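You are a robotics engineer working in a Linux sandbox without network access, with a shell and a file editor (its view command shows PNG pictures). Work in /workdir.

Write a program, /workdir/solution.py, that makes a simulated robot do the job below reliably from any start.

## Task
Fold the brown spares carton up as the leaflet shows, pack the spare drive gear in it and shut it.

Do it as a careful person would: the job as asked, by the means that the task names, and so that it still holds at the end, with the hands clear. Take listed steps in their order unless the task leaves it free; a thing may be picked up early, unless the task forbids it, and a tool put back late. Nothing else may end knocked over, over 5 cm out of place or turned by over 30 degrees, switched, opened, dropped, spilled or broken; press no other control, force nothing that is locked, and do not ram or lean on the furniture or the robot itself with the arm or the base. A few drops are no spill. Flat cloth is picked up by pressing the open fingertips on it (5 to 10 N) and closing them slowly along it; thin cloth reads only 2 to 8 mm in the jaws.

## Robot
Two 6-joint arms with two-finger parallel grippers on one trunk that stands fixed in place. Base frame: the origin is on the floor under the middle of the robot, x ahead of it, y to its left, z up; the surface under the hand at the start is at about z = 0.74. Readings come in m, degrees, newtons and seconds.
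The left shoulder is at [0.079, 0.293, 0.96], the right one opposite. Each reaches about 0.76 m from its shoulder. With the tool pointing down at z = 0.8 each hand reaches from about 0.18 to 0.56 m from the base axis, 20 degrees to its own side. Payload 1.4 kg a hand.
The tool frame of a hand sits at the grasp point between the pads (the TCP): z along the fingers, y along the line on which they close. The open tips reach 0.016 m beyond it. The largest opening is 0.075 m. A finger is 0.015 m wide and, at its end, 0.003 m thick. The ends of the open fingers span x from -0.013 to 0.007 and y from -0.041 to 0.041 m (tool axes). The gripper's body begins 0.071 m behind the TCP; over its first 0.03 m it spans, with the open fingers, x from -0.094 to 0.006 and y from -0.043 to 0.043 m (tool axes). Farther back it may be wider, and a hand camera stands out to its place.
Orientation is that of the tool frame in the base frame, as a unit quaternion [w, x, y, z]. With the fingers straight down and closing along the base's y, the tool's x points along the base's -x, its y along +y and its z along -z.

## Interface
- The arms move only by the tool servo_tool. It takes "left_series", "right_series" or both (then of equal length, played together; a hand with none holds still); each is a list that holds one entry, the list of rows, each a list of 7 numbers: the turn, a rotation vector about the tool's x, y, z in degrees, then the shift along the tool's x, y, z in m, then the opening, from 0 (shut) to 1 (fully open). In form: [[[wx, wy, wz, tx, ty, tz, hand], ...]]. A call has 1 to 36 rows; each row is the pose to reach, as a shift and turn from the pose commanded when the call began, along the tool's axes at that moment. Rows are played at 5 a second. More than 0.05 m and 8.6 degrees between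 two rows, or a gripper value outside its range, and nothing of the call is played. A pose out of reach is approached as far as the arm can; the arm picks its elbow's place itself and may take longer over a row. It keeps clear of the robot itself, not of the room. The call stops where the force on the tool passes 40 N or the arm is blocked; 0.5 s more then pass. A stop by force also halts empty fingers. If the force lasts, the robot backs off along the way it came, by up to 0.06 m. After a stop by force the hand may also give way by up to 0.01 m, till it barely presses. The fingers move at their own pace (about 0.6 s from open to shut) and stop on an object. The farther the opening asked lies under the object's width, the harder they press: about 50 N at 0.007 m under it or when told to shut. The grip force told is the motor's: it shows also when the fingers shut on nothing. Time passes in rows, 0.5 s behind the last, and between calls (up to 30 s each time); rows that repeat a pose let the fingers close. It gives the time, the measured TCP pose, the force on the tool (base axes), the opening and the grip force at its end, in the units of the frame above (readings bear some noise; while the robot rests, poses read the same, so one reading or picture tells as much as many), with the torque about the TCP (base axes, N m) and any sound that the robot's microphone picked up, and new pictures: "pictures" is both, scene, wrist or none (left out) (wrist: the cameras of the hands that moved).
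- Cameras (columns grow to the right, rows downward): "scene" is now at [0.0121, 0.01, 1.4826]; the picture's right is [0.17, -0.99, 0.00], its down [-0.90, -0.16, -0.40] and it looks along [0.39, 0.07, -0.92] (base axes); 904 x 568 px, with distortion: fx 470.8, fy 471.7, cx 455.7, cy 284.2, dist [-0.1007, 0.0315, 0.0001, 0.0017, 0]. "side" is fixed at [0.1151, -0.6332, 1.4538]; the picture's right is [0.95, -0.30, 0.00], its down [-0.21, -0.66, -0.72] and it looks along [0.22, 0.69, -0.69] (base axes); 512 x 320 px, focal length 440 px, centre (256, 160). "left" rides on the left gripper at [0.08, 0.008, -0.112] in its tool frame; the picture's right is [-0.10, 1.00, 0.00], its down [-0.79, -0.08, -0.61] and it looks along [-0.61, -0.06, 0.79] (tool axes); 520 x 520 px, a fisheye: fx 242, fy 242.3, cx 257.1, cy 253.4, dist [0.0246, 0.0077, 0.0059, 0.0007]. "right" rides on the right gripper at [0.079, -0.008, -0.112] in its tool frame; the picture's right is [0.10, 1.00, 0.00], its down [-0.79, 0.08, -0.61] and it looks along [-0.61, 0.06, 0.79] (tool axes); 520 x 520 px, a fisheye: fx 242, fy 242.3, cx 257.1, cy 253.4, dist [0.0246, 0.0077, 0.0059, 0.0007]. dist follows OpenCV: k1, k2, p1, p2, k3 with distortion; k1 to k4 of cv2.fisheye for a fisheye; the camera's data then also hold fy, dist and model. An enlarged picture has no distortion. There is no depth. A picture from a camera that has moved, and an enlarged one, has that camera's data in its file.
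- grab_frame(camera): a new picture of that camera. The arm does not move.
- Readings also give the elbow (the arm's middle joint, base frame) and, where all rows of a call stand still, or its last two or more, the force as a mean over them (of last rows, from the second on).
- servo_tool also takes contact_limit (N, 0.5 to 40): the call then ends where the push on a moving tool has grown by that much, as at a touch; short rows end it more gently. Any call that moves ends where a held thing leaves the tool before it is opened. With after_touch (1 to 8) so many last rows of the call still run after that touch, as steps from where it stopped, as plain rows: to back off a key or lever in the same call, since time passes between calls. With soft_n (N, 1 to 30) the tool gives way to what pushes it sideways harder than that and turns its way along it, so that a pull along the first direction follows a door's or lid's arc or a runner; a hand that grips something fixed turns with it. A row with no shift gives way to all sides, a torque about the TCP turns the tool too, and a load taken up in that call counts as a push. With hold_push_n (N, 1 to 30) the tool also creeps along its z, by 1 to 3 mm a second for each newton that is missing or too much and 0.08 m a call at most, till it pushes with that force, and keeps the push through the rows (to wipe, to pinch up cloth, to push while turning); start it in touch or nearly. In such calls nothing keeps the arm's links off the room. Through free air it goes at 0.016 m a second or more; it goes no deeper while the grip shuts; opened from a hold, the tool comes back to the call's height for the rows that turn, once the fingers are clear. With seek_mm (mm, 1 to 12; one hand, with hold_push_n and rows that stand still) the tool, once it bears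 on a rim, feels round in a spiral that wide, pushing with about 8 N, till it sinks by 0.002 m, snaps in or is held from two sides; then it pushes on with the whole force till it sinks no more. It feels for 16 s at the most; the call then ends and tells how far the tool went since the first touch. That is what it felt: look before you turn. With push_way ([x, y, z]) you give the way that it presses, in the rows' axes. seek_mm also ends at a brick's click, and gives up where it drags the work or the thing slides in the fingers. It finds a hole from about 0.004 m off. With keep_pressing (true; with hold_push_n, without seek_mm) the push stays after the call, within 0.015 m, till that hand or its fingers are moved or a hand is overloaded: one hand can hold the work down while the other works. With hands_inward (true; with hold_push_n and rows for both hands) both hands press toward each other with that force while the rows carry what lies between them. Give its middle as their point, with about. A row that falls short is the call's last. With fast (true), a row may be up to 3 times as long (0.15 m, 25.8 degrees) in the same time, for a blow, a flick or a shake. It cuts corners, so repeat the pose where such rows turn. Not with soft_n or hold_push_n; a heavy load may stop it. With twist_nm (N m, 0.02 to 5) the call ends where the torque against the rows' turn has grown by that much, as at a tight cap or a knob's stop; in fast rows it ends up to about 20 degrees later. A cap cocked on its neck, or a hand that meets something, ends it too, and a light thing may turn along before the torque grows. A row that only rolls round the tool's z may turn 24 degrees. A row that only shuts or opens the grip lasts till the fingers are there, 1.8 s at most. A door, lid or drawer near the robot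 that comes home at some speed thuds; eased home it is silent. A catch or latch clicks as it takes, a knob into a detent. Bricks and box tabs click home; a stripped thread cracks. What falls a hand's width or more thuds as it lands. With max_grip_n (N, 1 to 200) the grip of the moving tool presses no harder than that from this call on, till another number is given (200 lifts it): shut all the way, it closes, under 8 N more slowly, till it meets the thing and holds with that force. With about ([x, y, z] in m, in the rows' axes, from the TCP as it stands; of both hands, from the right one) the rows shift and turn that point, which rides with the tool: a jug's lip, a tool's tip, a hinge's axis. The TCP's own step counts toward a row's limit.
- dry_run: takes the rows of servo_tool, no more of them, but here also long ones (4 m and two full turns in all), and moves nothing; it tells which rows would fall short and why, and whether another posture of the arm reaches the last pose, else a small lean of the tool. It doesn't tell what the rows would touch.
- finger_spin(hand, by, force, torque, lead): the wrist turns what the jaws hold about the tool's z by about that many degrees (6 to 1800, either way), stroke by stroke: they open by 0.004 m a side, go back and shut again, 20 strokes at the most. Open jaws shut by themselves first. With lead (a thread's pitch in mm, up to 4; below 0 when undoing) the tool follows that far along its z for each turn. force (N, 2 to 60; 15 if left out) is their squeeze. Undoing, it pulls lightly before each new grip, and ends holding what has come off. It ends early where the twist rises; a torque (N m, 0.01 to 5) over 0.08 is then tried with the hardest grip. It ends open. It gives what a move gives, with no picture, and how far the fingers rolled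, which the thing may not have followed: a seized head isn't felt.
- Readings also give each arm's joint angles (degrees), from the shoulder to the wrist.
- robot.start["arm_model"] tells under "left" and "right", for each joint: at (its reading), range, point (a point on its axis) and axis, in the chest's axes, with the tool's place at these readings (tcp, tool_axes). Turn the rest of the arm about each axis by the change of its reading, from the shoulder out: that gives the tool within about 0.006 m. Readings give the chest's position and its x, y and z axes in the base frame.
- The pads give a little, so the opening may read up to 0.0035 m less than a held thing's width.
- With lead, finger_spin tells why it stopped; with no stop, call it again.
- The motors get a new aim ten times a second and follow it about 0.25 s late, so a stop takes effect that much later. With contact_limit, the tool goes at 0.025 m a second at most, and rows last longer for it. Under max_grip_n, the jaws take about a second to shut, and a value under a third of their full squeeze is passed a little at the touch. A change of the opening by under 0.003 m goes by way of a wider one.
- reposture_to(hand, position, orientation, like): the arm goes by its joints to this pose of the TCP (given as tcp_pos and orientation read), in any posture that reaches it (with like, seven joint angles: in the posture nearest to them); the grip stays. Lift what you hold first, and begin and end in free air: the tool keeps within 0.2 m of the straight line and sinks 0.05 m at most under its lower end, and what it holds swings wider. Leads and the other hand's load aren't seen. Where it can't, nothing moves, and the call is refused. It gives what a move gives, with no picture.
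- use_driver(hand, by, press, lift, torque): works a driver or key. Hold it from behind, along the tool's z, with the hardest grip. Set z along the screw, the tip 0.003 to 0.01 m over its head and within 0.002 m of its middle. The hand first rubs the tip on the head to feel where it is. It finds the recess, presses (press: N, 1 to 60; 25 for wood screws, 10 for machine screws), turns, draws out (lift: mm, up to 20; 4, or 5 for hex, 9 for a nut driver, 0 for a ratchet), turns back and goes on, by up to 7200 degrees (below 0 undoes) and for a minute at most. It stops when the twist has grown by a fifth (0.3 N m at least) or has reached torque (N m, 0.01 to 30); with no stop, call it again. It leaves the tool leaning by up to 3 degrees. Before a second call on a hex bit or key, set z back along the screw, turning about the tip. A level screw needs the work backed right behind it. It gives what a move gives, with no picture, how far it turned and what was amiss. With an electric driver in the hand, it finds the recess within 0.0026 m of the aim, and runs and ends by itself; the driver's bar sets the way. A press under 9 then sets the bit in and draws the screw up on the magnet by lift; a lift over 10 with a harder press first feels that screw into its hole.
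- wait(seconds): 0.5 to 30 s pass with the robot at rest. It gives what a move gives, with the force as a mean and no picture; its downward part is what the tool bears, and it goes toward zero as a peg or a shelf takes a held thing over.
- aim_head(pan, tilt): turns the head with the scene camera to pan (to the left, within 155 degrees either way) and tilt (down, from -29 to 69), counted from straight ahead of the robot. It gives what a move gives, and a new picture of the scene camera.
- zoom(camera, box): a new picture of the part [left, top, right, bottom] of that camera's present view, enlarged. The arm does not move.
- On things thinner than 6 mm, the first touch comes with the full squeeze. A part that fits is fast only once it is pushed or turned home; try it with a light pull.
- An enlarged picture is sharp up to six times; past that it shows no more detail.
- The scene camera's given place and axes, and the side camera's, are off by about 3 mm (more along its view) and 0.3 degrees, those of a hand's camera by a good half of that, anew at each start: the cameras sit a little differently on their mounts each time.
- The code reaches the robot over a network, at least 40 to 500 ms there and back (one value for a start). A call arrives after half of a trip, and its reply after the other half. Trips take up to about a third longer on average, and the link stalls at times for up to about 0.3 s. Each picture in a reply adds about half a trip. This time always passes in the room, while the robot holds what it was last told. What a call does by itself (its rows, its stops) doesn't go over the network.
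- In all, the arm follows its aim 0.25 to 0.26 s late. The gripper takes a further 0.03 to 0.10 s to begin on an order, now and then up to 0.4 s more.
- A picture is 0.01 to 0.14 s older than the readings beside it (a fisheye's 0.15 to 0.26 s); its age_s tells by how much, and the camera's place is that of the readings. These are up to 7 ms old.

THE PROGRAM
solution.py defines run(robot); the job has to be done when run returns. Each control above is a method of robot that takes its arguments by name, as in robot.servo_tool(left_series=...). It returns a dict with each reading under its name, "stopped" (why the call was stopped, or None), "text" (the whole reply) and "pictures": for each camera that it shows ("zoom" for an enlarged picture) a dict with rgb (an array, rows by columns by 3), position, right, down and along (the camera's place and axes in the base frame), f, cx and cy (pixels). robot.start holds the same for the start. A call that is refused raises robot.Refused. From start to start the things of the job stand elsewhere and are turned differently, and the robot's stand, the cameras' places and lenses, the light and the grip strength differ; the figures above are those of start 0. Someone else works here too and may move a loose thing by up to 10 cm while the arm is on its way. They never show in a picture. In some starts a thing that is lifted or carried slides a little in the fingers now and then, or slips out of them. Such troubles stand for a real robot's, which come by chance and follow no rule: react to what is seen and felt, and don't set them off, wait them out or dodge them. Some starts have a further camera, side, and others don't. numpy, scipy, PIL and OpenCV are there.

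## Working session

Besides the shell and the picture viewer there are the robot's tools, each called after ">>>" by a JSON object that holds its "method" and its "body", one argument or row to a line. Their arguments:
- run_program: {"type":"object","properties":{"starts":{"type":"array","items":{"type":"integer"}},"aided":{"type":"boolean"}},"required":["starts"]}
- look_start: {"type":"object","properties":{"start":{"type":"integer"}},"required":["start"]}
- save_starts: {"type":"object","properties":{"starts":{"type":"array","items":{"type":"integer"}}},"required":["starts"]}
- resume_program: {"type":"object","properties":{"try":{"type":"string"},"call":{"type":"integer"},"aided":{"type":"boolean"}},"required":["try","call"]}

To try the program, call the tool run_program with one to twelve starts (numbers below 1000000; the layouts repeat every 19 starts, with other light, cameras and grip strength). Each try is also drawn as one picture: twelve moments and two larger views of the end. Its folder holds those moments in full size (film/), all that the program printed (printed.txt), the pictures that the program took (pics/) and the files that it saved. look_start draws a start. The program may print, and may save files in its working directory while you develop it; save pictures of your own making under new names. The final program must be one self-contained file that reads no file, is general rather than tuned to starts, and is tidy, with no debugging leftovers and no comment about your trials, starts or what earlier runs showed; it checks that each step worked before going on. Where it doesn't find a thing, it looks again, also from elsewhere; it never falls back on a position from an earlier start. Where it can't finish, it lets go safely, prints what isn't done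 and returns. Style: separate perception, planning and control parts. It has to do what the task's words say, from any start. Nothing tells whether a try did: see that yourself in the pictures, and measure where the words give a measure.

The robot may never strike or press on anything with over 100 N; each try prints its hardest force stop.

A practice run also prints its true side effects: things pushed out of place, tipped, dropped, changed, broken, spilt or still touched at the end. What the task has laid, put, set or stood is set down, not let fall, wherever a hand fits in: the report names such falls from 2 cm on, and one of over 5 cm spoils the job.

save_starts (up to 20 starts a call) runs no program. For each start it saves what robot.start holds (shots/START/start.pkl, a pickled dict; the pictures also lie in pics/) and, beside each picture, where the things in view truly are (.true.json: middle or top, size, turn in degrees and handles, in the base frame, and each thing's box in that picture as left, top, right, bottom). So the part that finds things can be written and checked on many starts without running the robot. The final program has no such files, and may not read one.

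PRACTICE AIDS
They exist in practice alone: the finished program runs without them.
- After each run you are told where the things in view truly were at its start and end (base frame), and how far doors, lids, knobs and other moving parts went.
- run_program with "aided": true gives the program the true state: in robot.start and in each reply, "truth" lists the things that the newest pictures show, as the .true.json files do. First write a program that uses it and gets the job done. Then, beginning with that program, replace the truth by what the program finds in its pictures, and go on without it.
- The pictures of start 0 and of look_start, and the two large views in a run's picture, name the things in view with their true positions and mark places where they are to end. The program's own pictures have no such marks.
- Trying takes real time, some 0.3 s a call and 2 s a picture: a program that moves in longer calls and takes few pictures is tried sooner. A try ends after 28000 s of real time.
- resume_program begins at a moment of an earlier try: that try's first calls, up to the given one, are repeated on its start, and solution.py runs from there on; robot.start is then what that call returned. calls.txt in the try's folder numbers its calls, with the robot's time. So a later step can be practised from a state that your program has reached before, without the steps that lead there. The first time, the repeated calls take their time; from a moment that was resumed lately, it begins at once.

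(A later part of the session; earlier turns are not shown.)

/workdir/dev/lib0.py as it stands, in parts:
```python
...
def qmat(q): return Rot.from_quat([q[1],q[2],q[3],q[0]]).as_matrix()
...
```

View /workdir/pics/m.png

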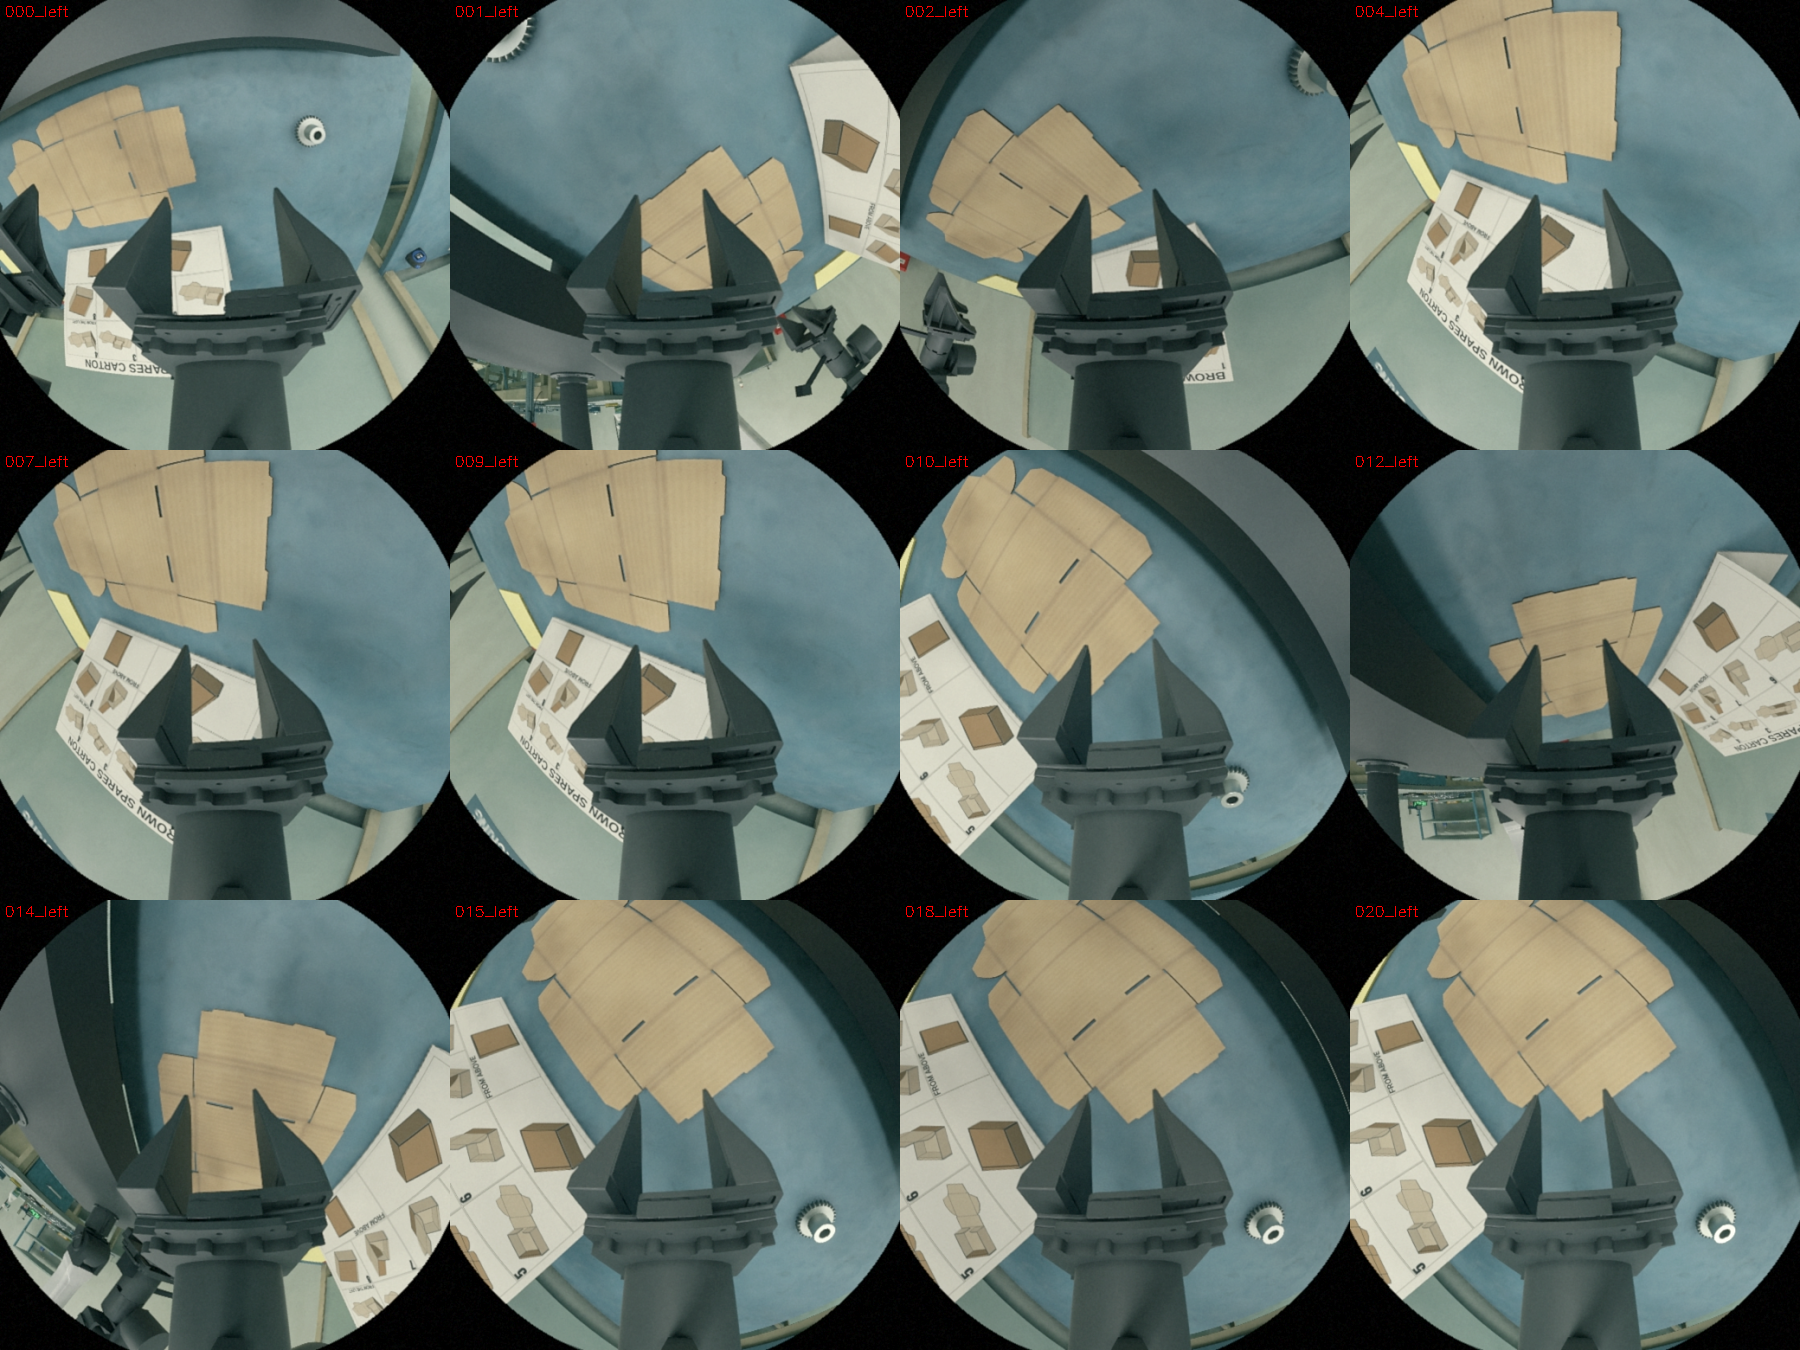

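```bash
cd /workdir; cat > dev/model.py <<'EOF'
import numpy as np, cv2
from scipy.ndimage import map_coordinates
from scipy.spatial.transform import Rotation as Rot
def rv(v):
    t=np.linalg.norm(v)
    if t<1e-12: return np.eye(3)
    a=v/t; K=np.array([[0,-a[2],a[1]],[a[2],0,-a[0]],[-a[1],a[0],0]]); return np.eye(3)+np.sin(t)*K+(1-np.cos(t))*K@K
def project(c,P,pos=None,R=None):
    pos=c['position'] if pos is None else pos; R=np.array([c['right'],c['down'],c['along']]).T if R is None else R
    d=(P-pos)@R; k=c.get('dist')
    if k is None: x,y=d[...,0]/d[...,2],d[...,1]/d[...,2]
    elif len(k)==4:
        r=np.hypot(d[...,0],d[...,1])+1e-12; t=np.arctan2(r,d[...,2]); t2=t*t; s=t*(1+t2*(k[0]+t2*(k[1]+t2*(k[2]+t2*k[3]))))/r; x,y=d[...,0]*s,d[...,1]*s
    else:
        a,b=d[...,0]/d[...,2],d[...,1]/d[...,2]; r2=a*a+b*b; f=1+r2*(k[0]+r2*(k[1]+r2*k[4]))
        x=a*f+2*k[2]*a*b+k[3]*(r2+2*a*a); y=b*f+k[2]*(r2+2*b*b)+2*k[3]*a*b
    return np.stack([c['f']*x+c['cx'],c.get('fy',c['f'])*y+c['cy']],-1)
HALF=[(0,-175.5),(25,-175.5),(25,-178.3),(58,-178.3),(58,-175.5),(70.5,-175.5),(73.5,-123.4),None,(79,-117.3),(120,-117.3),(130,-97.5),(130,-58.5),(131.5,-58.5),(131.5,58.5),(130,58.5),(130,97.5),(120,117.3),(79,117.3),None,(81,124),(91,130),(100,140.5),(109,154.5),(119,173),(119,203.5),(72,222),None,(67.5,229.6),(56.5,275.3),(0,275.3)]
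def outline(step=5):
    P=[];N=[]
    for a,b in zip(HALF,HALF[1:]):
        if a is None or b is None: continue
        a,b=np.array(a,float),np.array(b,float); L=np.linalg.norm(b-a)
        if L<6: continue
        n=max(1,int((L-2)/step)); t=(b-a)/L
        for i in range(n):
            p=a+t*(1+(L-2)*(i+.5)/n)
            for s in(1,-1): P.append([s*p[0],p[1],3]); N.append([s*t[1],-t[0],0])
    return np.array(P)/1000,np.array(N)
def tanness(rgb):
    f=rgb.astype('f'); return (f[...,0]-f[...,2])/(f.sum(-1)+40)
def samp(im,uv): return cv2.remap(im,uv[...,0].astype('f'),uv[...,1].astype('f'),cv2.INTER_LINEAR,borderValue=0)
def fit_cam(c,P,N,pos,R,ranges=(30,30,20,12,8,5,3,3,3),dbg=None):
    T=tanness(c['rgb']); f=c['rgb'].astype('f'); D=f[...,0]-f[...,2]; V=f.sum(-1)/3
    tan=(T>.05).astype('f'); blue=((T<-.06)&(V>45)).astype('f')
    for rg in ranges:
        uv=project(c,P,pos,R); tg=project(c,P+np.cross([0,0,1],N)*1e-3,pos,R)-uv; n=np.stack([tg[:,1],-tg[:,0]],1); n/=np.linalg.norm(n,axis=1)[:,None]
        n*=np.sign(((project(c,P+N*1e-3,pos,R)-uv)*n).sum(1))[:,None]
        s=np.arange(-rg-6,rg+6.01,.5); G=uv[:,None]+n[:,None]*s[None,:,None]
        t,b,d=samp(tan,G),samp(blue,G),samp(f[...,0],G)
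        m=12; idx=np.arange(m,len(s)-m)
        sc=np.minimum((t[:,idx-3]+t[:,idx-6])/2,(b[:,idx+8]+b[:,idx+11])/2)
        g=(d[:,idx-2]-d[:,idx+2]); sc=np.where(sc>.7,g,0)*np.exp(-.5*(s[idx]/(rg*1.2))**2)
        j=sc.argmax(1); r=np.arange(len(P)); ok=(sc[r,j]>8)&(j>0)&(j<len(idx)-1); j=np.clip(j,1,len(idx)-2)
        a0,a1,a2=g[r,j-1],g[r,j],g[r,j+1]; off=s[idx][j]+.5*np.clip(.5*(a0-a2)/np.minimum(a0-2*a1+a2,-1e-3),-1,1)
        J=np.zeros((len(P),6))
        for k in range(6):
            e=np.zeros(6); e[k]=1e-4
            J[:,k]=((project(c,P,pos+e[:3],rv(e[3:])@R)-uv)*n).sum(1)/1e-4
        x=np.zeros(6); pr=np.diag(1/np.array([.01]*3+[.08]*3)**2)*(rg/3)**2
        for it in range(6):
            w=ok/(1+((off-J@x)/(rg/4 if it else rg))**2); H=(J.T*w)@J; x=np.linalg.solve(H+pr,(J.T*w)@off)
        pos=pos+x[:3]; R=rv(x[3:])@R
    res=(off-J@x)[ok]
    if dbg is not None:
        im=cv2.resize(c['rgb'][...,::-1],None,fx=2,fy=2)
        for p,o in zip(project(c,P,pos,R),ok): cv2.circle(im,tuple(np.clip(p*2+.5,-9,9999).astype(int)),1,(0,255,0) if o else (0,0,255),-1)
        dbg.append(im)
    return pos,R,int(ok.sum()),float(np.median(np.abs(res))) if ok.any() else 9,H
EOF
cat > dev/an2.py <<'EOF'
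import sys,pickle; sys.path.insert(0,'dev')
from model import *; import lib0
np.set_printoptions(precision=1,suppress=True,linewidth=200)
out={}
for s in(13,8,17):
    st,data=pickle.load(open(f'runs/016_start{s}/data.pkl','rb')); t=[t for t in st['truth'] if t['name']=='brown spares carton'][0]
    P,N=outline(); Rc=rv(np.radians([0,0,t['yaw']])); o=np.array([*t['centre'][:2],.74]); P=P@Rc.T+o; N=N@Rc.T
    c=st['pictures']['scene']; R0=np.array([c['right'],c['down'],c['along']]).T
    pos,R,n,e,H=fit_cam(c,P,N,np.array(c['position']),R0); print(s,'scene',(pos-c['position'])*1e3,np.degrees(Rot.from_matrix(R@R0.T).as_rotvec()),n,e)
    for h in('left','right'):
        dbg=[]
        for i,r in enumerate([st]+data):
            c=r['pictures'][h]; R0=np.array([c['right'],c['down'],c['along']]).T; p0=np.array(c['position'])
            pos,R,n,e,H=fit_cam(c,P,N,p0,R0,dbg=dbg); tcp=np.array(r[h+'_tcp_pos']); tt=pos+R@R0.T@(tcp-p0)
            out[s,h,i]=(pos,R,n,e,H,p0,R0,tcp,lib0.qmat(r[h+'_orientation']),np.array(r[h+'_joint angles'])[[0,1,3,4,5,6]])
            print(s,h,i,'dcam',(pos-p0)*1e3,'dtcp',(tt-tcp)*1e3,'rot',np.degrees(Rot.from_matrix(R@R0.T).as_rotvec()),n,round(e,2),'q',out[s,h,i][-1])
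        if s==13: cv2.imwrite(f'pics/fit_{h}.png',np.vstack([np.hstack([cv2.resize(x,(600,600),interpolation=cv2.INTER_AREA) for x in dbg[i*3:i*3+3]]) for i in range(2)]))
pickle.dump(out,open('dev/fits.pkl','wb'))
EOF
python dev/an2.py
```

```text
13 scene [-4.8 -3.3 -8.2] [ 0.2 -0.8  0.5] 88 0.1454923958718748
13 left 0 dcam [6.3 0.4 1.4] dtcp [ 2.1  8.2 -1.8] rot [ 4.   2.2 -0.1] 214 0.15 q [26.   6.9 95.2 77.7 90.1 25.8]
13 left 1 dcam [ 7.6  3.  -1.3] dtcp [ 5.2 10.2 -6.8] rot [4.3 2.2 1. ] 135 0.11 q [ 35.3   0.2 141.3  21.2  84.5 -83.8]
13 left 2 dcam [7.2 4.2 0.2] dtcp [ 4.9 10.7 -7.8] rot [3.9 2.2 0.7] 205 0.16 q [ 32.2   0.2 138.6  18.4  88.4   6. ]
13 left 3 dcam [ 6.7 -1.9 -2.2] dtcp [  2.3   3.  -11.4] rot [3.3 3.5 0.3] 181 0.16 q [ 12.2  12.  130.4  13.1  61.9  25.9]
13 left 4 dcam [ 7.2 -2.1 -2.4] dtcp [  2.7   3.1 -11.8] rot [2.9 3.8 0.7] 180 0.15 q [ 12.2  11.9 130.1  13.6  61.9  25.9]
13 left 5 dcam [ 8.1 -1.2 -2.8] dtcp [  4.4   4.2 -11.5] rot [2.8 3.4 0.9] 179 0.14 q [ 12.7  11.9 130.4  12.9  61.8  26.1]
13 left 6 dcam [10.1 -2.2 -6.1] dtcp [ 2.7  5.8 -9.2] rot [3.5 3.3 0.1] 223 0.19 q [ 15.4   9.1 138.1  27.7  60.5  64.6]
13 left 7 dcam [ 7.   5.3 -2.5] dtcp [  6.4  10.  -11.2] rot [3.8 2.3 1. ] 165 0.12 q [ 34.9 -13.6 149.2  16.   76.6 -51.1]
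13 left 8 dcam [9.7 3.7 2.8] dtcp [ 7.7 11.2 -3.8] rot [ 4.2  1.1 -0.1] 108 0.15 q [ 40.6  25.6 102.4  55.4  74.5 -36.8]
13 left 9 dcam [11.8 -4.8 -5.8] dtcp [ 2.4  2.5 -8.7] rot [ 3.2  4.1 -0.2] 173 0.14 q [ 11.9  24.8 116.   37.2  57.9  67.3]
13 left 10 dcam [11.6 -3.8 -6.1] dtcp [ 2.1  3.6 -8.9] rot [ 3.2  4.1 -0.1] 174 0.13 q [ 11.9  25.1 115.7  37.2  57.9  68.2]
13 left 11 dcam [12.8 -3.2 -5.6] dtcp [ 3.6  3.6 -8.5] rot [2.9 4.  0.1] 177 0.15 q [ 11.5  24.7 115.9  37.3  57.4  67.5]
13 left 12 dcam [ 7.2  1.7 -7.4] dtcp [ 2.6 10.3 -9.9] rot [4.2 2.4 0.5] 132 0.1 q [ 28.4  17.3 113.4  37.1  83.8  58. ]
13 left 13 dcam [8.5 5.3 2.3] dtcp [ 6.3 11.9 -5. ] rot [4.1 1.9 0.6] 93 0.15 q [ 35.8   9.8 125.5  39.4  75.3 -41.1]
13 left 14 dcam [ 8.9 -2.6 -8.6] dtcp [  2.6   4.9 -13.1] rot [3.5 3.3 0.5] 130 0.13 q [ 18.3  16.3 128.8  14.1  69.5  68. ]
13 left 15 dcam [7.3 0.1 1. ] dtcp [ 2.9  8.1 -5.6] rot [3.8 2.7 0.8] 222 0.17 q [ 23.   12.8 119.1  38.7  79.8  14.7]
13 left 16 dcam [4.3 1.3 0.3] dtcp [ 1.6  4.8 -7.1] rot [3.4 3.2 0.2] 179 0.13 q [ 19.3  15.2 115.8  39.   59.5 -62.2]
13 right 0 dcam [ 0.  -4.1 -1.3] dtcp [-1.8 -4.1 -2.6] rot [-1.5  0.8  2.2] 215 0.19 q [44.4 17.8 90.3 71.6 90.  44.3]
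13 right 1 dcam [2.  0.9 3.5] dtcp [0.8 3.  3. ] rot [0.4 0.8 2. ] 171 0.27 q [ -0.7  24.7 111.2  53.4  71.8  52.2]
13 right 2 dcam [1.1 0.8 1.1] dtcp [-0.7  3.9  1.7] rot [ 0.4 -0.1  1.8] 213 0.15 q [ -7.    8.5 132.2  41.2  56.   -0.6]
13 right 3 dcam [4.5 0.7 0. ] dtcp [0.5 0.8 1. ] rot [0.4 0.4 1.6] 212 0.14 q [  0.3   6.  128.7  47.8  57.8 -87.8]
13 right 4 dcam [5.  2.2 0.1] dtcp [0.2 2.1 0.9] rot [0.3 0.4 1.9] 210 0.18 q [  0.5   6.  128.6  48.   58.2 -87.7]
13 right 5 dcam [4.9 1.5 0.3] dtcp [0.6 1.5 1.3] rot [0.4 0.4 1.8] 214 0.18 q [  0.1   6.1 128.3  48.1  57.6 -88.5]
13 right 6 dcam [ 1.9 -1.1  1.5] dtcp [-1.8  0.9  1.2] rot [0.1 0.5 1.8] 218 0.17 q [  3.1   9.4 122.9  44.3  63.8 -33.1]
13 right 7 dcam [6.1 1.9 0.2] dtcp [1.8 0.9 1.9] rot [0.5 0.8 1.8] 209 0.19 q [  9.8   5.5 125.8  60.2  71.7 -95.4]
13 right 8 dcam [ 5.4  1.8 -1.3] dtcp [ 0.  -2.1 -3.7] rot [-1.8  1.1  2.2] 205 0.22 q [ 33.1 -21.5 153.8  24.   86.1 -89.4]
13 right 9 dcam [ 0.8 -0.7  2.7] dtcp [-1.1  1.3  1.9] rot [-0.1  0.8  2.3] 220 0.29 q [ 15.7  28.6 100.5  57.8  80.5  28.2]
13 right 10 dcam [ 1.  -1.   2.4] dtcp [-1.2  0.7  1.5] rot [-0.2  0.9  2.1] 219 0.28 q [ 15.5  28.4 100.8  58.2  80.7  28.5]
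13 right 11 dcam [ 1.7 -1.6  3. ] dtcp [-0.4  0.2  2.1] rot [-0.1  0.8  2. ] 221 0.3 q [ 16.1  28.4 100.7  57.8  80.2  28.9]
13 right 12 dcam [-3.2  1.7  0.2] dtcp [-3.5  3.8 -0.6] rot [-0.2  0.8  2. ] 144 0.17 q [ -4.4   4.7 136.4  27.2  74.9  55.7]
13 right 13 dcam [ 0.6 -2.3  2.8] dtcp [-2.4 -0.3  1.2] rot [-0.4  1.   2. ] 227 0.24 q [ 14.8  19.7 109.3  48.8  83.3  10.3]
13 right 14 dcam [ 2.8 -0.1  2.8] dtcp [-0.8  2.5  2.4] rot [0.2 0.6 2.2] 204 0.16 q [  4.   20.4 113.7  49.6  74.  -16.3]
13 right 15 dcam [ 0.5 -0.5  1.1] dtcp [-2.5  3.  -0.4] rot [-0.2  0.8  2.3] 213 0.15 q [  0.7  -2.7 142.7  29.   70.5   2.8]
13 right 16 dcam [ 2.1 -3.   2.1] dtcp [-2.3 -1.5 -1.2] rot [-1.1  1.4  2.1] 209 0.19 q [ 20.8   7.2 132.   24.9  90.9 -12.1]
8 scene [-1.  -1.4  4.2] [-0.8  0.2  0.3] 12 0.2836137550149981
8 left 0 dcam [-7.1 -9.9  2. ] dtcp [-4.4 -1.9  3.7] rot [-1.3 -1.2  7.5] 144 0.07 q [-39.1   3.8  98.   77.9  90.4 -39. ]
8 left 1 dcam [-10.9  13.5  -3.7] dtcp [-4.1  8.1 -0.1] rot [-1.6  2.4  6.6] 111 0.12 q [ 35.3   0.4 141.3  21.2  84.3 -84. ]
8 left 2 dcam [-9.7 -6.6  1.5] dtcp [-5.9  0.9  0.5] rot [-2.2  1.9  5.9] 166 0.11 q [ 32.2  -0.1 138.4  18.9  88.4   6.1]
8 left 3 dcam [-2.9 -5.9 11.4] dtcp [-3.5  1.3  5.8] rot [-2.1  4.   5.4] 157 0.16 q [ 12.2  11.9 130.6  12.9  61.8  25.9]
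8 left 4 dcam [-2.7 -5.6 11.5] dtcp [-3.5  1.9  5.5] rot [-2.   4.1  5.6] 160 0.18 q [ 12.3  12.5 130.2  13.1  62.2  26.1]
8 left 5 dcam [-2.7 -5.6 11.7] dtcp [-3.   1.8  6.3] rot [-2.1  3.9  5.5] 156 0.17 q [ 12.1  12.  130.6  12.7  61.5  25.5]
8 left 6 dcam [ 9.8 -3.1  8.5] dtcp [2.8 1.7 5.6] rot [-0.3  3.5  6.4] 165 0.18 q [ 15.4   8.9 137.9  28.2  60.4  64.5]
8 left 7 dcam [-15.1   6.   -3.6] dtcp [-6.3  6.2 -1. ] rot [-1.9  3.5  5.9] 144 0.09 q [ 35.  -13.5 149.   16.2  76.8 -50.8]
8 left 8 dcam [-12.3   4.3   4. ] dtcp [-2.7  5.3  2.2] rot [1.2 1.7 7.4] 114 0.13 q [ 40.5  25.7 102.2  55.4  74.7 -36.8]
8 left 9 dcam [13.3  0.3  8.2] dtcp [4.4 3.5 5.6] rot [-0.3  4.1  6. ] 126 0.2 q [ 11.8  24.8 116.3  37.   57.8  67.6]
8 left 10 dcam [12.8 -0.1  8.2] dtcp [3.8 3.1 5.6] rot [-0.3  4.2  6.2] 128 0.15 q [ 11.8  24.3 116.9  36.8  58.   68. ]
8 left 11 dcam [13.9  0.3  9.1] dtcp [5.1 3.3 6.4] rot [-0.4  4.2  6.1] 127 0.15 q [ 12.   24.7 116.3  36.6  57.7  68. ]
8 left 12 dcam [ 4.1 -6.5  6.5] dtcp [-1.3  1.4  3.3] rot [-1.2  2.   6.8] 152 0.22 q [ 28.5  17.6 113.1  37.3  84.   57.9]
8 left 13 dcam [-14.9   4.1   3.1] dtcp [-5.   5.3  2.4] rot [0.3 2.3 7.4] 105 0.13 q [ 35.6   9.7 125.3  39.6  75.2 -41.4]
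8 left 14 dcam [ 8.9 -1.8  9.8] dtcp [1.3 2.6 4.4] rot [-1.9  3.8  5.8] 121 0.18 q [ 18.1  16.6 128.1  14.6  69.3  67.7]
8 left 15 dcam [-5.2 -8.2  6.1] dtcp [-3.8  1.   3.7] rot [-0.8  2.   7.1] 170 0.13 q [ 22.9  12.9 119.2  38.5  79.7  14.6]
8 left 16 dcam [-15.1   6.1   1.9] dtcp [-5.2  6.   2.6] rot [-0.4  3.8  6.1] 106 0.11 q [ 19.4  15.  116.1  38.9  59.6 -62.2]
8 right 0 dcam [0. 0. 0.] dtcp [-0. -0. -0.] rot [-0.  0.  0.] 0 9 q [36.1 24.7 80.7 74.2 90.2 35.9]
8 right 1 dcam [-0.3  1.5 -1.4] dtcp [-1.8  2.1 -1.8] rot [-0.5  1.1  3. ] 3 0.62 q [ -1.1  24.6 111.4  53.1  71.8  52. ]
8 right 2 dcam [-0.6  0.7 -0.2] dtcp [-2.   2.3 -0.5] rot [0.5 0.6 0.5] 2 0.0 q [ -7.4   8.2 132.1  41.5  55.6  -1. ]
8 right 3 dcam [0. 0. 0.] dtcp [-0. -0.  0.] rot [-0.  0.  0.] 0 9 q [ -0.1   6.  128.5  48.   57.9 -88.1]
8 right 4 dcam [0. 0. 0.] dtcp [ 0. -0. -0.] rot [ 0. -0.  0.] 0 9 q [  0.3   5.4 129.2  47.9  58.2 -87.8]
8 right 5 dcam [0. 0. 0.] dtcp [ 0. -0.  0.] rot [ 0. -0.  0.] 0 9 q [  0.    5.3 129.3  47.7  57.9 -88.2]
8 right 6 dcam [0. 0. 0.] dtcp [ 0. -0. -0.] rot [ 0.  0. -0.] 0 9 q [  2.9   9.5 122.9  43.9  63.6 -33.1]
8 right 7 dcam [0. 0. 0.] dtcp [ 0.  0. -0.] rot [ 0. -0. -0.] 0 9 q [  9.6   5.4 125.7  60.4  71.7 -95.5]
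8 right 8 dcam [-1.2 -0.5 -0.8] dtcp [-5.1 -3.8 -3.1] rot [-1.7  1.2  1.1] 1 0.0 q [ 32.6 -21.5 153.8  24.   85.8 -89.5]
8 right 9 dcam [0. 0. 0.] dtcp [0. 0. 0.] rot [-0.  0. -0.] 0 9 q [ 15.4  28.4 100.5  58.1  80.5  28. ]
8 right 10 dcam [0. 0. 0.] dtcp [ 0. -0. -0.] rot [ 0. -0.  0.] 0 9 q [ 15.5  28.8 100.6  58.   80.5  28.5]
8 right 11 dcam [0. 0. 0.] dtcp [-0.  0. -0.] rot [ 0. -0. -0.] 0 9 q [ 15.4  28.1 100.9  57.9  80.2  28.1]
8 right 12 dcam [-0.6 -0.4 -0.3] dtcp [-1.7 -1.3 -0.7] rot [-0.4  0.5 -0.1] 2 0.05 q [ -4.9   4.4 136.7  27.1  74.6  55.6]
8 right 13 dcam [-0.4 -0.3 -0.2] dtcp [-1.1 -1.  -0.9] rot [-0.2  0.4 -0.2] 1 0.0 q [ 14.6  19.6 109.1  48.9  83.4  10.1]
8 right 14 dcam [-0.3 -0.2 -0.2] dtcp [-1.2 -0.5 -1. ] rot [-0.9 -0.3  1.3] 3 0.09 q [  3.9  20.7 113.5  49.5  74.  -16.5]
8 right 15 dcam [-0.9  0.  -0.7] dtcp [-2.7  0.3 -2.6] rot [-0.4  1.   0.5] 2 0.0 q [  0.6  -2.8 142.6  29.2  70.3   2.5]
8 right 16 dcam [-1.2 -1.8 -1.4] dtcp [-2.5 -5.1 -4.7] rot [-1.5  1.2 -0.6] 3 0.0 q [ 21.1   7.1 132.1  24.7  91.4 -11.5]
17 scene [-9.4 -1.1 -7.6] [ 0.2 -0.6 -0.3] 191 0.1051034391622591
17 left 0 dcam [ 1.  -0.6 -3.6] dtcp [ 2.8 -0.7 -2.3] rot [ 1.9 -1.1 -2.8] 222 0.15 q [31.1 16.  92.4 71.4 89.8 31. ]
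17 left 1 dcam [ 2.3 -7.3  2.1] dtcp [ 1.8 -3.3 -1.3] rot [ 1.8 -1.4 -1.9] 170 0.13 q [ 35.4   0.5 141.1  21.1  84.7 -84. ]
17 left 2 dcam [ 4.4  0.6 -1. ] dtcp [ 3.6 -0.  -1.5] rot [ 2.6 -1.4 -2.3] 195 0.1 q [ 32.1  -0.3 138.7  18.7  88.4   6.2]
17 left 3 dcam [ 3.1 -1.  -3.9] dtcp [ 3.1 -1.4 -3.7] rot [ 2.4 -1.3 -1.9] 206 0.18 q [ 12.5  11.9 130.1  13.5  62.2  25.7]
17 left 4 dcam [ 3.2 -1.2 -4.6] dtcp [ 3.1 -1.6 -4.4] rot [ 2.4 -1.3 -1.8] 200 0.19 q [ 12.7  12.  130.5  12.7  62.2  26.4]
17 left 5 dcam [ 3.5 -0.9 -4.1] dtcp [ 4.  -0.9 -3.3] rot [ 2.5 -1.7 -1.7] 195 0.16 q [ 12.4  12.  130.7  12.6  61.9  26. ]
17 left 6 dcam [-1.8 -0.3 -6.7] dtcp [ 1.3  1.8 -5.6] rot [ 1.9 -1.6 -2.2] 227 0.15 q [ 15.4   9.  138.2  27.7  60.6  65. ]
17 left 7 dcam [ 5.  -4.4  2.1] dtcp [ 3.8 -2.6 -1.7] rot [ 2.  -1.7 -1.5] 162 0.1 q [ 34.7 -13.9 149.1  16.4  76.6 -51.5]
17 left 8 dcam [ 6.4 -4.3 -2.4] dtcp [ 5.1 -2.1 -4.3] rot [ 0.9 -1.8 -2.6] 97 0.15 q [ 40.2  25.5 102.6  55.1  74.6 -36.9]
17 left 9 dcam [-3.2 -3.  -6.9] dtcp [-0.6 -0.6 -6.2] rot [ 1.9 -1.3 -2.4] 154 0.12 q [ 11.9  24.7 116.3  36.8  58.1  67.5]
17 left 10 dcam [-2.7 -2.9 -7.1] dtcp [-0.2 -0.5 -6.5] rot [ 1.8 -1.2 -2.4] 155 0.12 q [ 12.1  24.5 116.5  37.   57.9  68.1]
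17 left 11 dcam [-2.2 -2.3 -6.8] dtcp [ 0.5  0.1 -6.1] rot [ 1.8 -1.3 -2.2] 161 0.12 q [ 11.7  24.4 116.2  37.1  57.3  67.5]
17 left 12 dcam [-0.8  0.5 -7.7] dtcp [ 2.   1.2 -5.2] rot [ 2.3 -1.3 -2.2] 135 0.1 q [ 28.5  17.4 113.4  36.9  83.9  58.2]
17 left 13 dcam [ 5.1 -5.  -1.1] dtcp [ 4.3 -2.7 -3.7] rot [ 1.5 -1.9 -2.2] 78 0.12 q [ 35.9   9.8 125.2  39.6  75.6 -41.2]
17 left 14 dcam [-2.1 -1.9 -8. ] dtcp [ 0.6 -0.4 -5.9] rot [ 2.4 -1.4 -2. ] 127 0.1 q [ 18.2  16.5 128.6  13.9  69.5  68.1]
17 left 15 dcam [ 4.3  0.6 -2.3] dtcp [ 4.4  0.9 -2.4] rot [ 2.2 -1.1 -2.3] 208 0.12 q [ 23.   12.6 119.1  38.8  79.9  14.8]
17 left 16 dcam [ 5.1 -6.5  1.7] dtcp [ 2.1 -4.8 -2. ] rot [ 1.6 -1.7 -2.2] 171 0.11 q [ 19.4  15.  116.2  38.8  59.8 -62. ]
17 right 0 dcam [-4.9 -1.1  1.3] dtcp [-3.1  2.2  2.9] rot [-0.3 -1.2  2.8] 162 0.25 q [16.2 13.7 95.3 70.8 89.8 16.1]
17 right 1 dcam [-7.2 -3.2  2.9] dtcp [-2.  -0.8  4. ] rot [ 0.2 -1.9  2.8] 122 0.11 q [ -0.9  24.4 111.5  53.3  71.9  52.1]
17 right 2 dcam [-4.3 -3.4 -3.2] dtcp [-2.4 -0.6  0.7] rot [-0.4 -2.9  2.3] 186 0.14 q [ -7.1   8.4 132.   41.5  56.   -0.7]
17 right 3 dcam [7.1 0.8 4. ] dtcp [4.3 0.5 3.7] rot [ 0.  -2.2  2.2] 162 0.14 q [  0.4   6.  128.8  47.6  57.9 -87.6]
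17 right 4 dcam [7.3 2.  4.3] dtcp [4.  1.7 4. ] rot [ 0.  -2.2  2.5] 166 0.16 q [ -0.1   5.6 129.2  48.1  58.  -88.4]
17 right 5 dcam [7.2 1.1 4.4] dtcp [4.2 0.8 4.1] rot [ 0.  -2.3  2.2] 166 0.14 q [  0.2   4.9 130.   47.2  57.8 -88.1]
17 right 6 dcam [ 2.2 -3.1  0.9] dtcp [ 0.8 -0.9  2.7] rot [-0.4 -2.2  2.5] 179 0.16 q [  3.1   9.3 123.2  44.   63.9 -33. ]
17 right 7 dcam [8.7 4.2 4.4] dtcp [6.8 2.9 3.9] rot [ 0.6 -1.8  2.5] 164 0.17 q [  9.9   5.6 125.7  60.3  71.8 -95.4]
17 right 8 dcam [2.8 7.5 9.2] dtcp [1.2 4.6 6.8] rot [-1.2 -1.5  2.6] 149 0.15 q [ 32.7 -21.3 153.5  24.2  85.8 -89.6]
17 right 9 dcam [-4.  -4.3  0.5] dtcp [-0.8 -0.5  2.3] rot [ 0.3 -1.6  2.8] 169 0.34 q [ 15.6  28.4 100.5  58.   80.8  28.2]
17 right 10 dcam [-4.5 -3.9 -0.2] dtcp [-1.3 -0.7  1.5] rot [ 0.2 -1.6  2.7] 170 0.34 q [ 15.5  29.  100.5  57.9  80.6  28.4]
17 right 11 dcam [-3.6 -4.9  0.3] dtcp [-0.4 -1.1  2.2] rot [ 0.4 -1.6  2.7] 170 0.31 q [ 15.7  28.5 100.1  58.4  80.4  28.3]
17 right 12 dcam [-10.6   0.9   0.8] dtcp [-6.   2.6  3.4] rot [-1.  -1.6  2.6] 118 0.17 q [ -4.4   4.4 136.2  27.5  75.   56.1]
17 right 13 dcam [-2.8 -3.1  1.9] dtcp [-1.5 -0.2  3.7] rot [-0.4 -1.4  2.5] 182 0.28 q [ 14.8  19.4 109.2  49.   83.5  10.2]
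17 right 14 dcam [ 0.4 -2.7  0.8] dtcp [0.6 0.4 2.8] rot [-0.  -1.9  2.8] 161 0.2 q [  4.   20.5 113.8  49.5  74.1 -16.4]
17 right 15 dcam [-2.9 -4.2 -0.6] dtcp [-1.9 -0.7  2.3] rot [-0.8 -2.   2.7] 207 0.19 q [  0.4  -2.7 142.5  29.6  70.4   2.4]
17 right 16 dcam [-0.1 -2.6  3.7] dtcp [-1.  -0.3  4.3] rot [-1.  -1.   2.4] 185 0.19 q [ 21.3   7.  131.9  25.1  91.5 -11.5]
```

```bash
cd /workdir; cat > dev/an3.py <<'EOF'
import sys,pickle,json,glob; sys.path.insert(0,'dev')
from model import *
np.set_printoptions(precision=2,suppress=True,linewidth=200)
for s in range(19):
    st=pickle.load(open(f'shots/{s}/start.pkl','rb'))
    line=f'{s:2d} '
    for cam in('scene','left','right'):
        c=st['pictures'][cam]; f=c['rgb'].astype('f')+1; a=np.log(f[...,0]/f[...,2]); V=f.mean(-1)
        T=json.load(open(glob.glob(f'shots/{s}/pics/*scene*.true.json')[0]))['things']; t=[t for t in T if t['name']=='brown spares carton'][0]
        Rc=rv(np.radians([0,0,t['yaw']])); o=np.array([*t['centre'][:2],.743])
        g=np.stack(np.meshgrid(np.linspace(-.05,.05,9),np.linspace(-.1,.18,15),[0]),-1).reshape(-1,3)@Rc.T+o
        uv=project(c,g)[None]; col=samp(f,uv)[0]; col=col[col[:,0]>0]; l=np.log(col[:,0]/col[:,2]); col=col[l>=np.percentile(l,60)]; tan=np.median(col,0)
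        m=(V>50); q=np.percentile(a[m],[15]); blue=np.median(f[m&(a<q[0])],0)
        gr=np.median(f[400:480,230:290].reshape(-1,3),0) if cam!='scene' else np.median(f[500:560,250:400].reshape(-1,3),0)
        L=lambda c:np.log(c[0]/c[2])
        line+=f'| {cam} tan {tan.astype(int)} {L(tan):.2f} blue {blue.astype(int)} {L(blue):.2f} gr {L(gr):.2f} '
    print(line)
EOF
python dev/an3.py
```

```text
 0 | scene tan [165 145 107] 0.43 blue [ 95 121 127] -0.29 gr -0.06 | left tan [179 161 121] 0.39 blue [ 97 130 138] -0.35 gr -0.32 | right tan [171 148 107] 0.46 blue [ 99 125 127] -0.25 gr -0.23 
 1 | scene tan [176 150 107] 0.49 blue [ 95 120 123] -0.26 gr -0.01 | left tan [158 136  99] 0.46 blue [ 83 110 114] -0.32 gr -0.25 | right tan [164 146 106] 0.43 blue [ 86 116 122] -0.35 gr -0.27 
 2 | scene tan [167 145 110] 0.41 blue [ 85 112 123] -0.37 gr -0.17 | left tan [172 151 117] 0.38 blue [ 85 115 129] -0.42 gr -0.34 | right tan [162 141 106] 0.42 blue [ 80 108 119] -0.40 gr -0.30 
 3 | scene tan [178 162 126] 0.35 blue [105 137 144] -0.32 gr -0.07 | left tan [159 138 107] 0.40 blue [ 91 114 117] -0.25 gr -0.20 | right tan [180 157 122] 0.39 blue [102 131 137] -0.30 gr -0.17 
 4 | scene tan [150 128  92] 0.48 blue [ 79 104 109] -0.32 gr -0.01 | left tan [146 125  91] 0.47 blue [ 75 102 107] -0.36 gr -0.28 | right tan [150 128  91] 0.49 blue [ 76 102 105] -0.32 gr -0.24 
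 5 | scene tan [181 159 114] 0.46 blue [113 139 138] -0.20 gr 0.04 | left tan [182 159 113] 0.48 blue [104 131 129] -0.22 gr -0.19 | right tan [204 179 127] 0.48 blue [118 150 147] -0.22 gr -0.19 
 6 | scene tan [171 145 102] 0.51 blue [ 91 114 116] -0.24 gr -0.01 | left tan [182 156 112] 0.49 blue [ 89 117 121] -0.31 gr -0.22 | right tan [173 143 100] 0.55 blue [ 86 108 109] -0.24 gr -0.16 
 7 | scene tan [155 138 105] 0.39 blue [ 76 106 115] -0.41 gr -0.20 | left tan [165 147 113] 0.38 blue [ 77 109 120] -0.44 gr -0.39 | right tan [157 135 101] 0.43 blue [ 74 101 109] -0.39 gr -0.37 
 8 | scene tan [182 156 110] 0.50 blue [103 126 126] -0.20 gr 0.01 | left tan [178 156 114] 0.45 blue [ 99 125 125] -0.23 gr -0.04 | right tan [188 157 109] 0.54 blue [105 127 123] -0.16 gr 0.02 
 9 | scene tan [160 131  91] 0.56 blue [ 86 107 107] -0.22 gr 0.05 | left tan [181 155 113] 0.47 blue [ 88 113 119] -0.30 gr -0.28 | right tan [181 154 114] 0.46 blue [ 97 125 132] -0.31 gr -0.28 
10 | scene tan [159 143 106] 0.40 blue [ 87 117 124] -0.35 gr -0.14 | left tan [189 149 103] 0.61 blue [ 98 117 115] -0.16 gr -0.07 | right tan [143 124  89] 0.48 blue [ 73  97 101] -0.32 gr -0.28 
11 | scene tan [183 155 113] 0.48 blue [ 98 128 134] -0.31 gr -0.05 | left tan [188 163 127] 0.39 blue [ 88 116 125] -0.35 gr -0.29 | right tan [153 132 100] 0.43 blue [ 78 107 116] -0.40 gr -0.28 
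12 | scene tan [161 140 102] 0.46 blue [ 83 110 116] -0.33 gr -0.14 | left tan [152 138 101] 0.41 blue [ 69  98 104] -0.41 gr -0.34 | right tan [150 128  91] 0.49 blue [71 95 98] -0.32 gr -0.25 
13 | scene tan [152 126  85] 0.58 blue [ 80 103 101] -0.23 gr -0.01 | left tan [172 152 111] 0.44 blue [ 86 119 124] -0.37 gr -0.27 | right tan [176 150 108] 0.48 blue [ 87 117 121] -0.33 gr -0.23 
14 | scene tan [192 165 120] 0.47 blue [102 131 135] -0.28 gr -0.06 | left tan [176 152 111] 0.47 blue [ 92 120 124] -0.30 gr -0.20 | right tan [175 156 115] 0.42 blue [ 93 124 130] -0.33 gr -0.31 
15 | scene tan [190 160 114] 0.51 blue [106 130 131] -0.21 gr 0.06 | left tan [236 200 141] 0.52 blue [130 160 158] -0.20 gr -0.12 | right tan [155 131  93] 0.51 blue [ 91 114 116] -0.24 gr -0.23 
16 | scene tan [166 148 108] 0.43 blue [ 80 114 119] -0.40 gr -0.19 | left tan [150 133  95] 0.45 blue [67 96 99] -0.39 gr -0.29 | right tan [163 140 100] 0.48 blue [ 72 102 106] -0.39 gr -0.28 
17 | scene tan [186 164 121] 0.43 blue [108 138 138] -0.25 gr -0.05 | left tan [184 167 131] 0.34 blue [ 99 131 136] -0.32 gr -0.26 | right tan [200 175 133] 0.40 blue [112 143 145] -0.26 gr -0.23 
18 | scene tan [206 177 126] 0.48 blue [130 153 147] -0.12 gr 0.06 | left tan [204 175 124] 0.49 blue [126 151 145] -0.14 gr -0.06 | right tan [210 178 126] 0.51 blue [133 156 149] -0.11 gr -0.09 
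```

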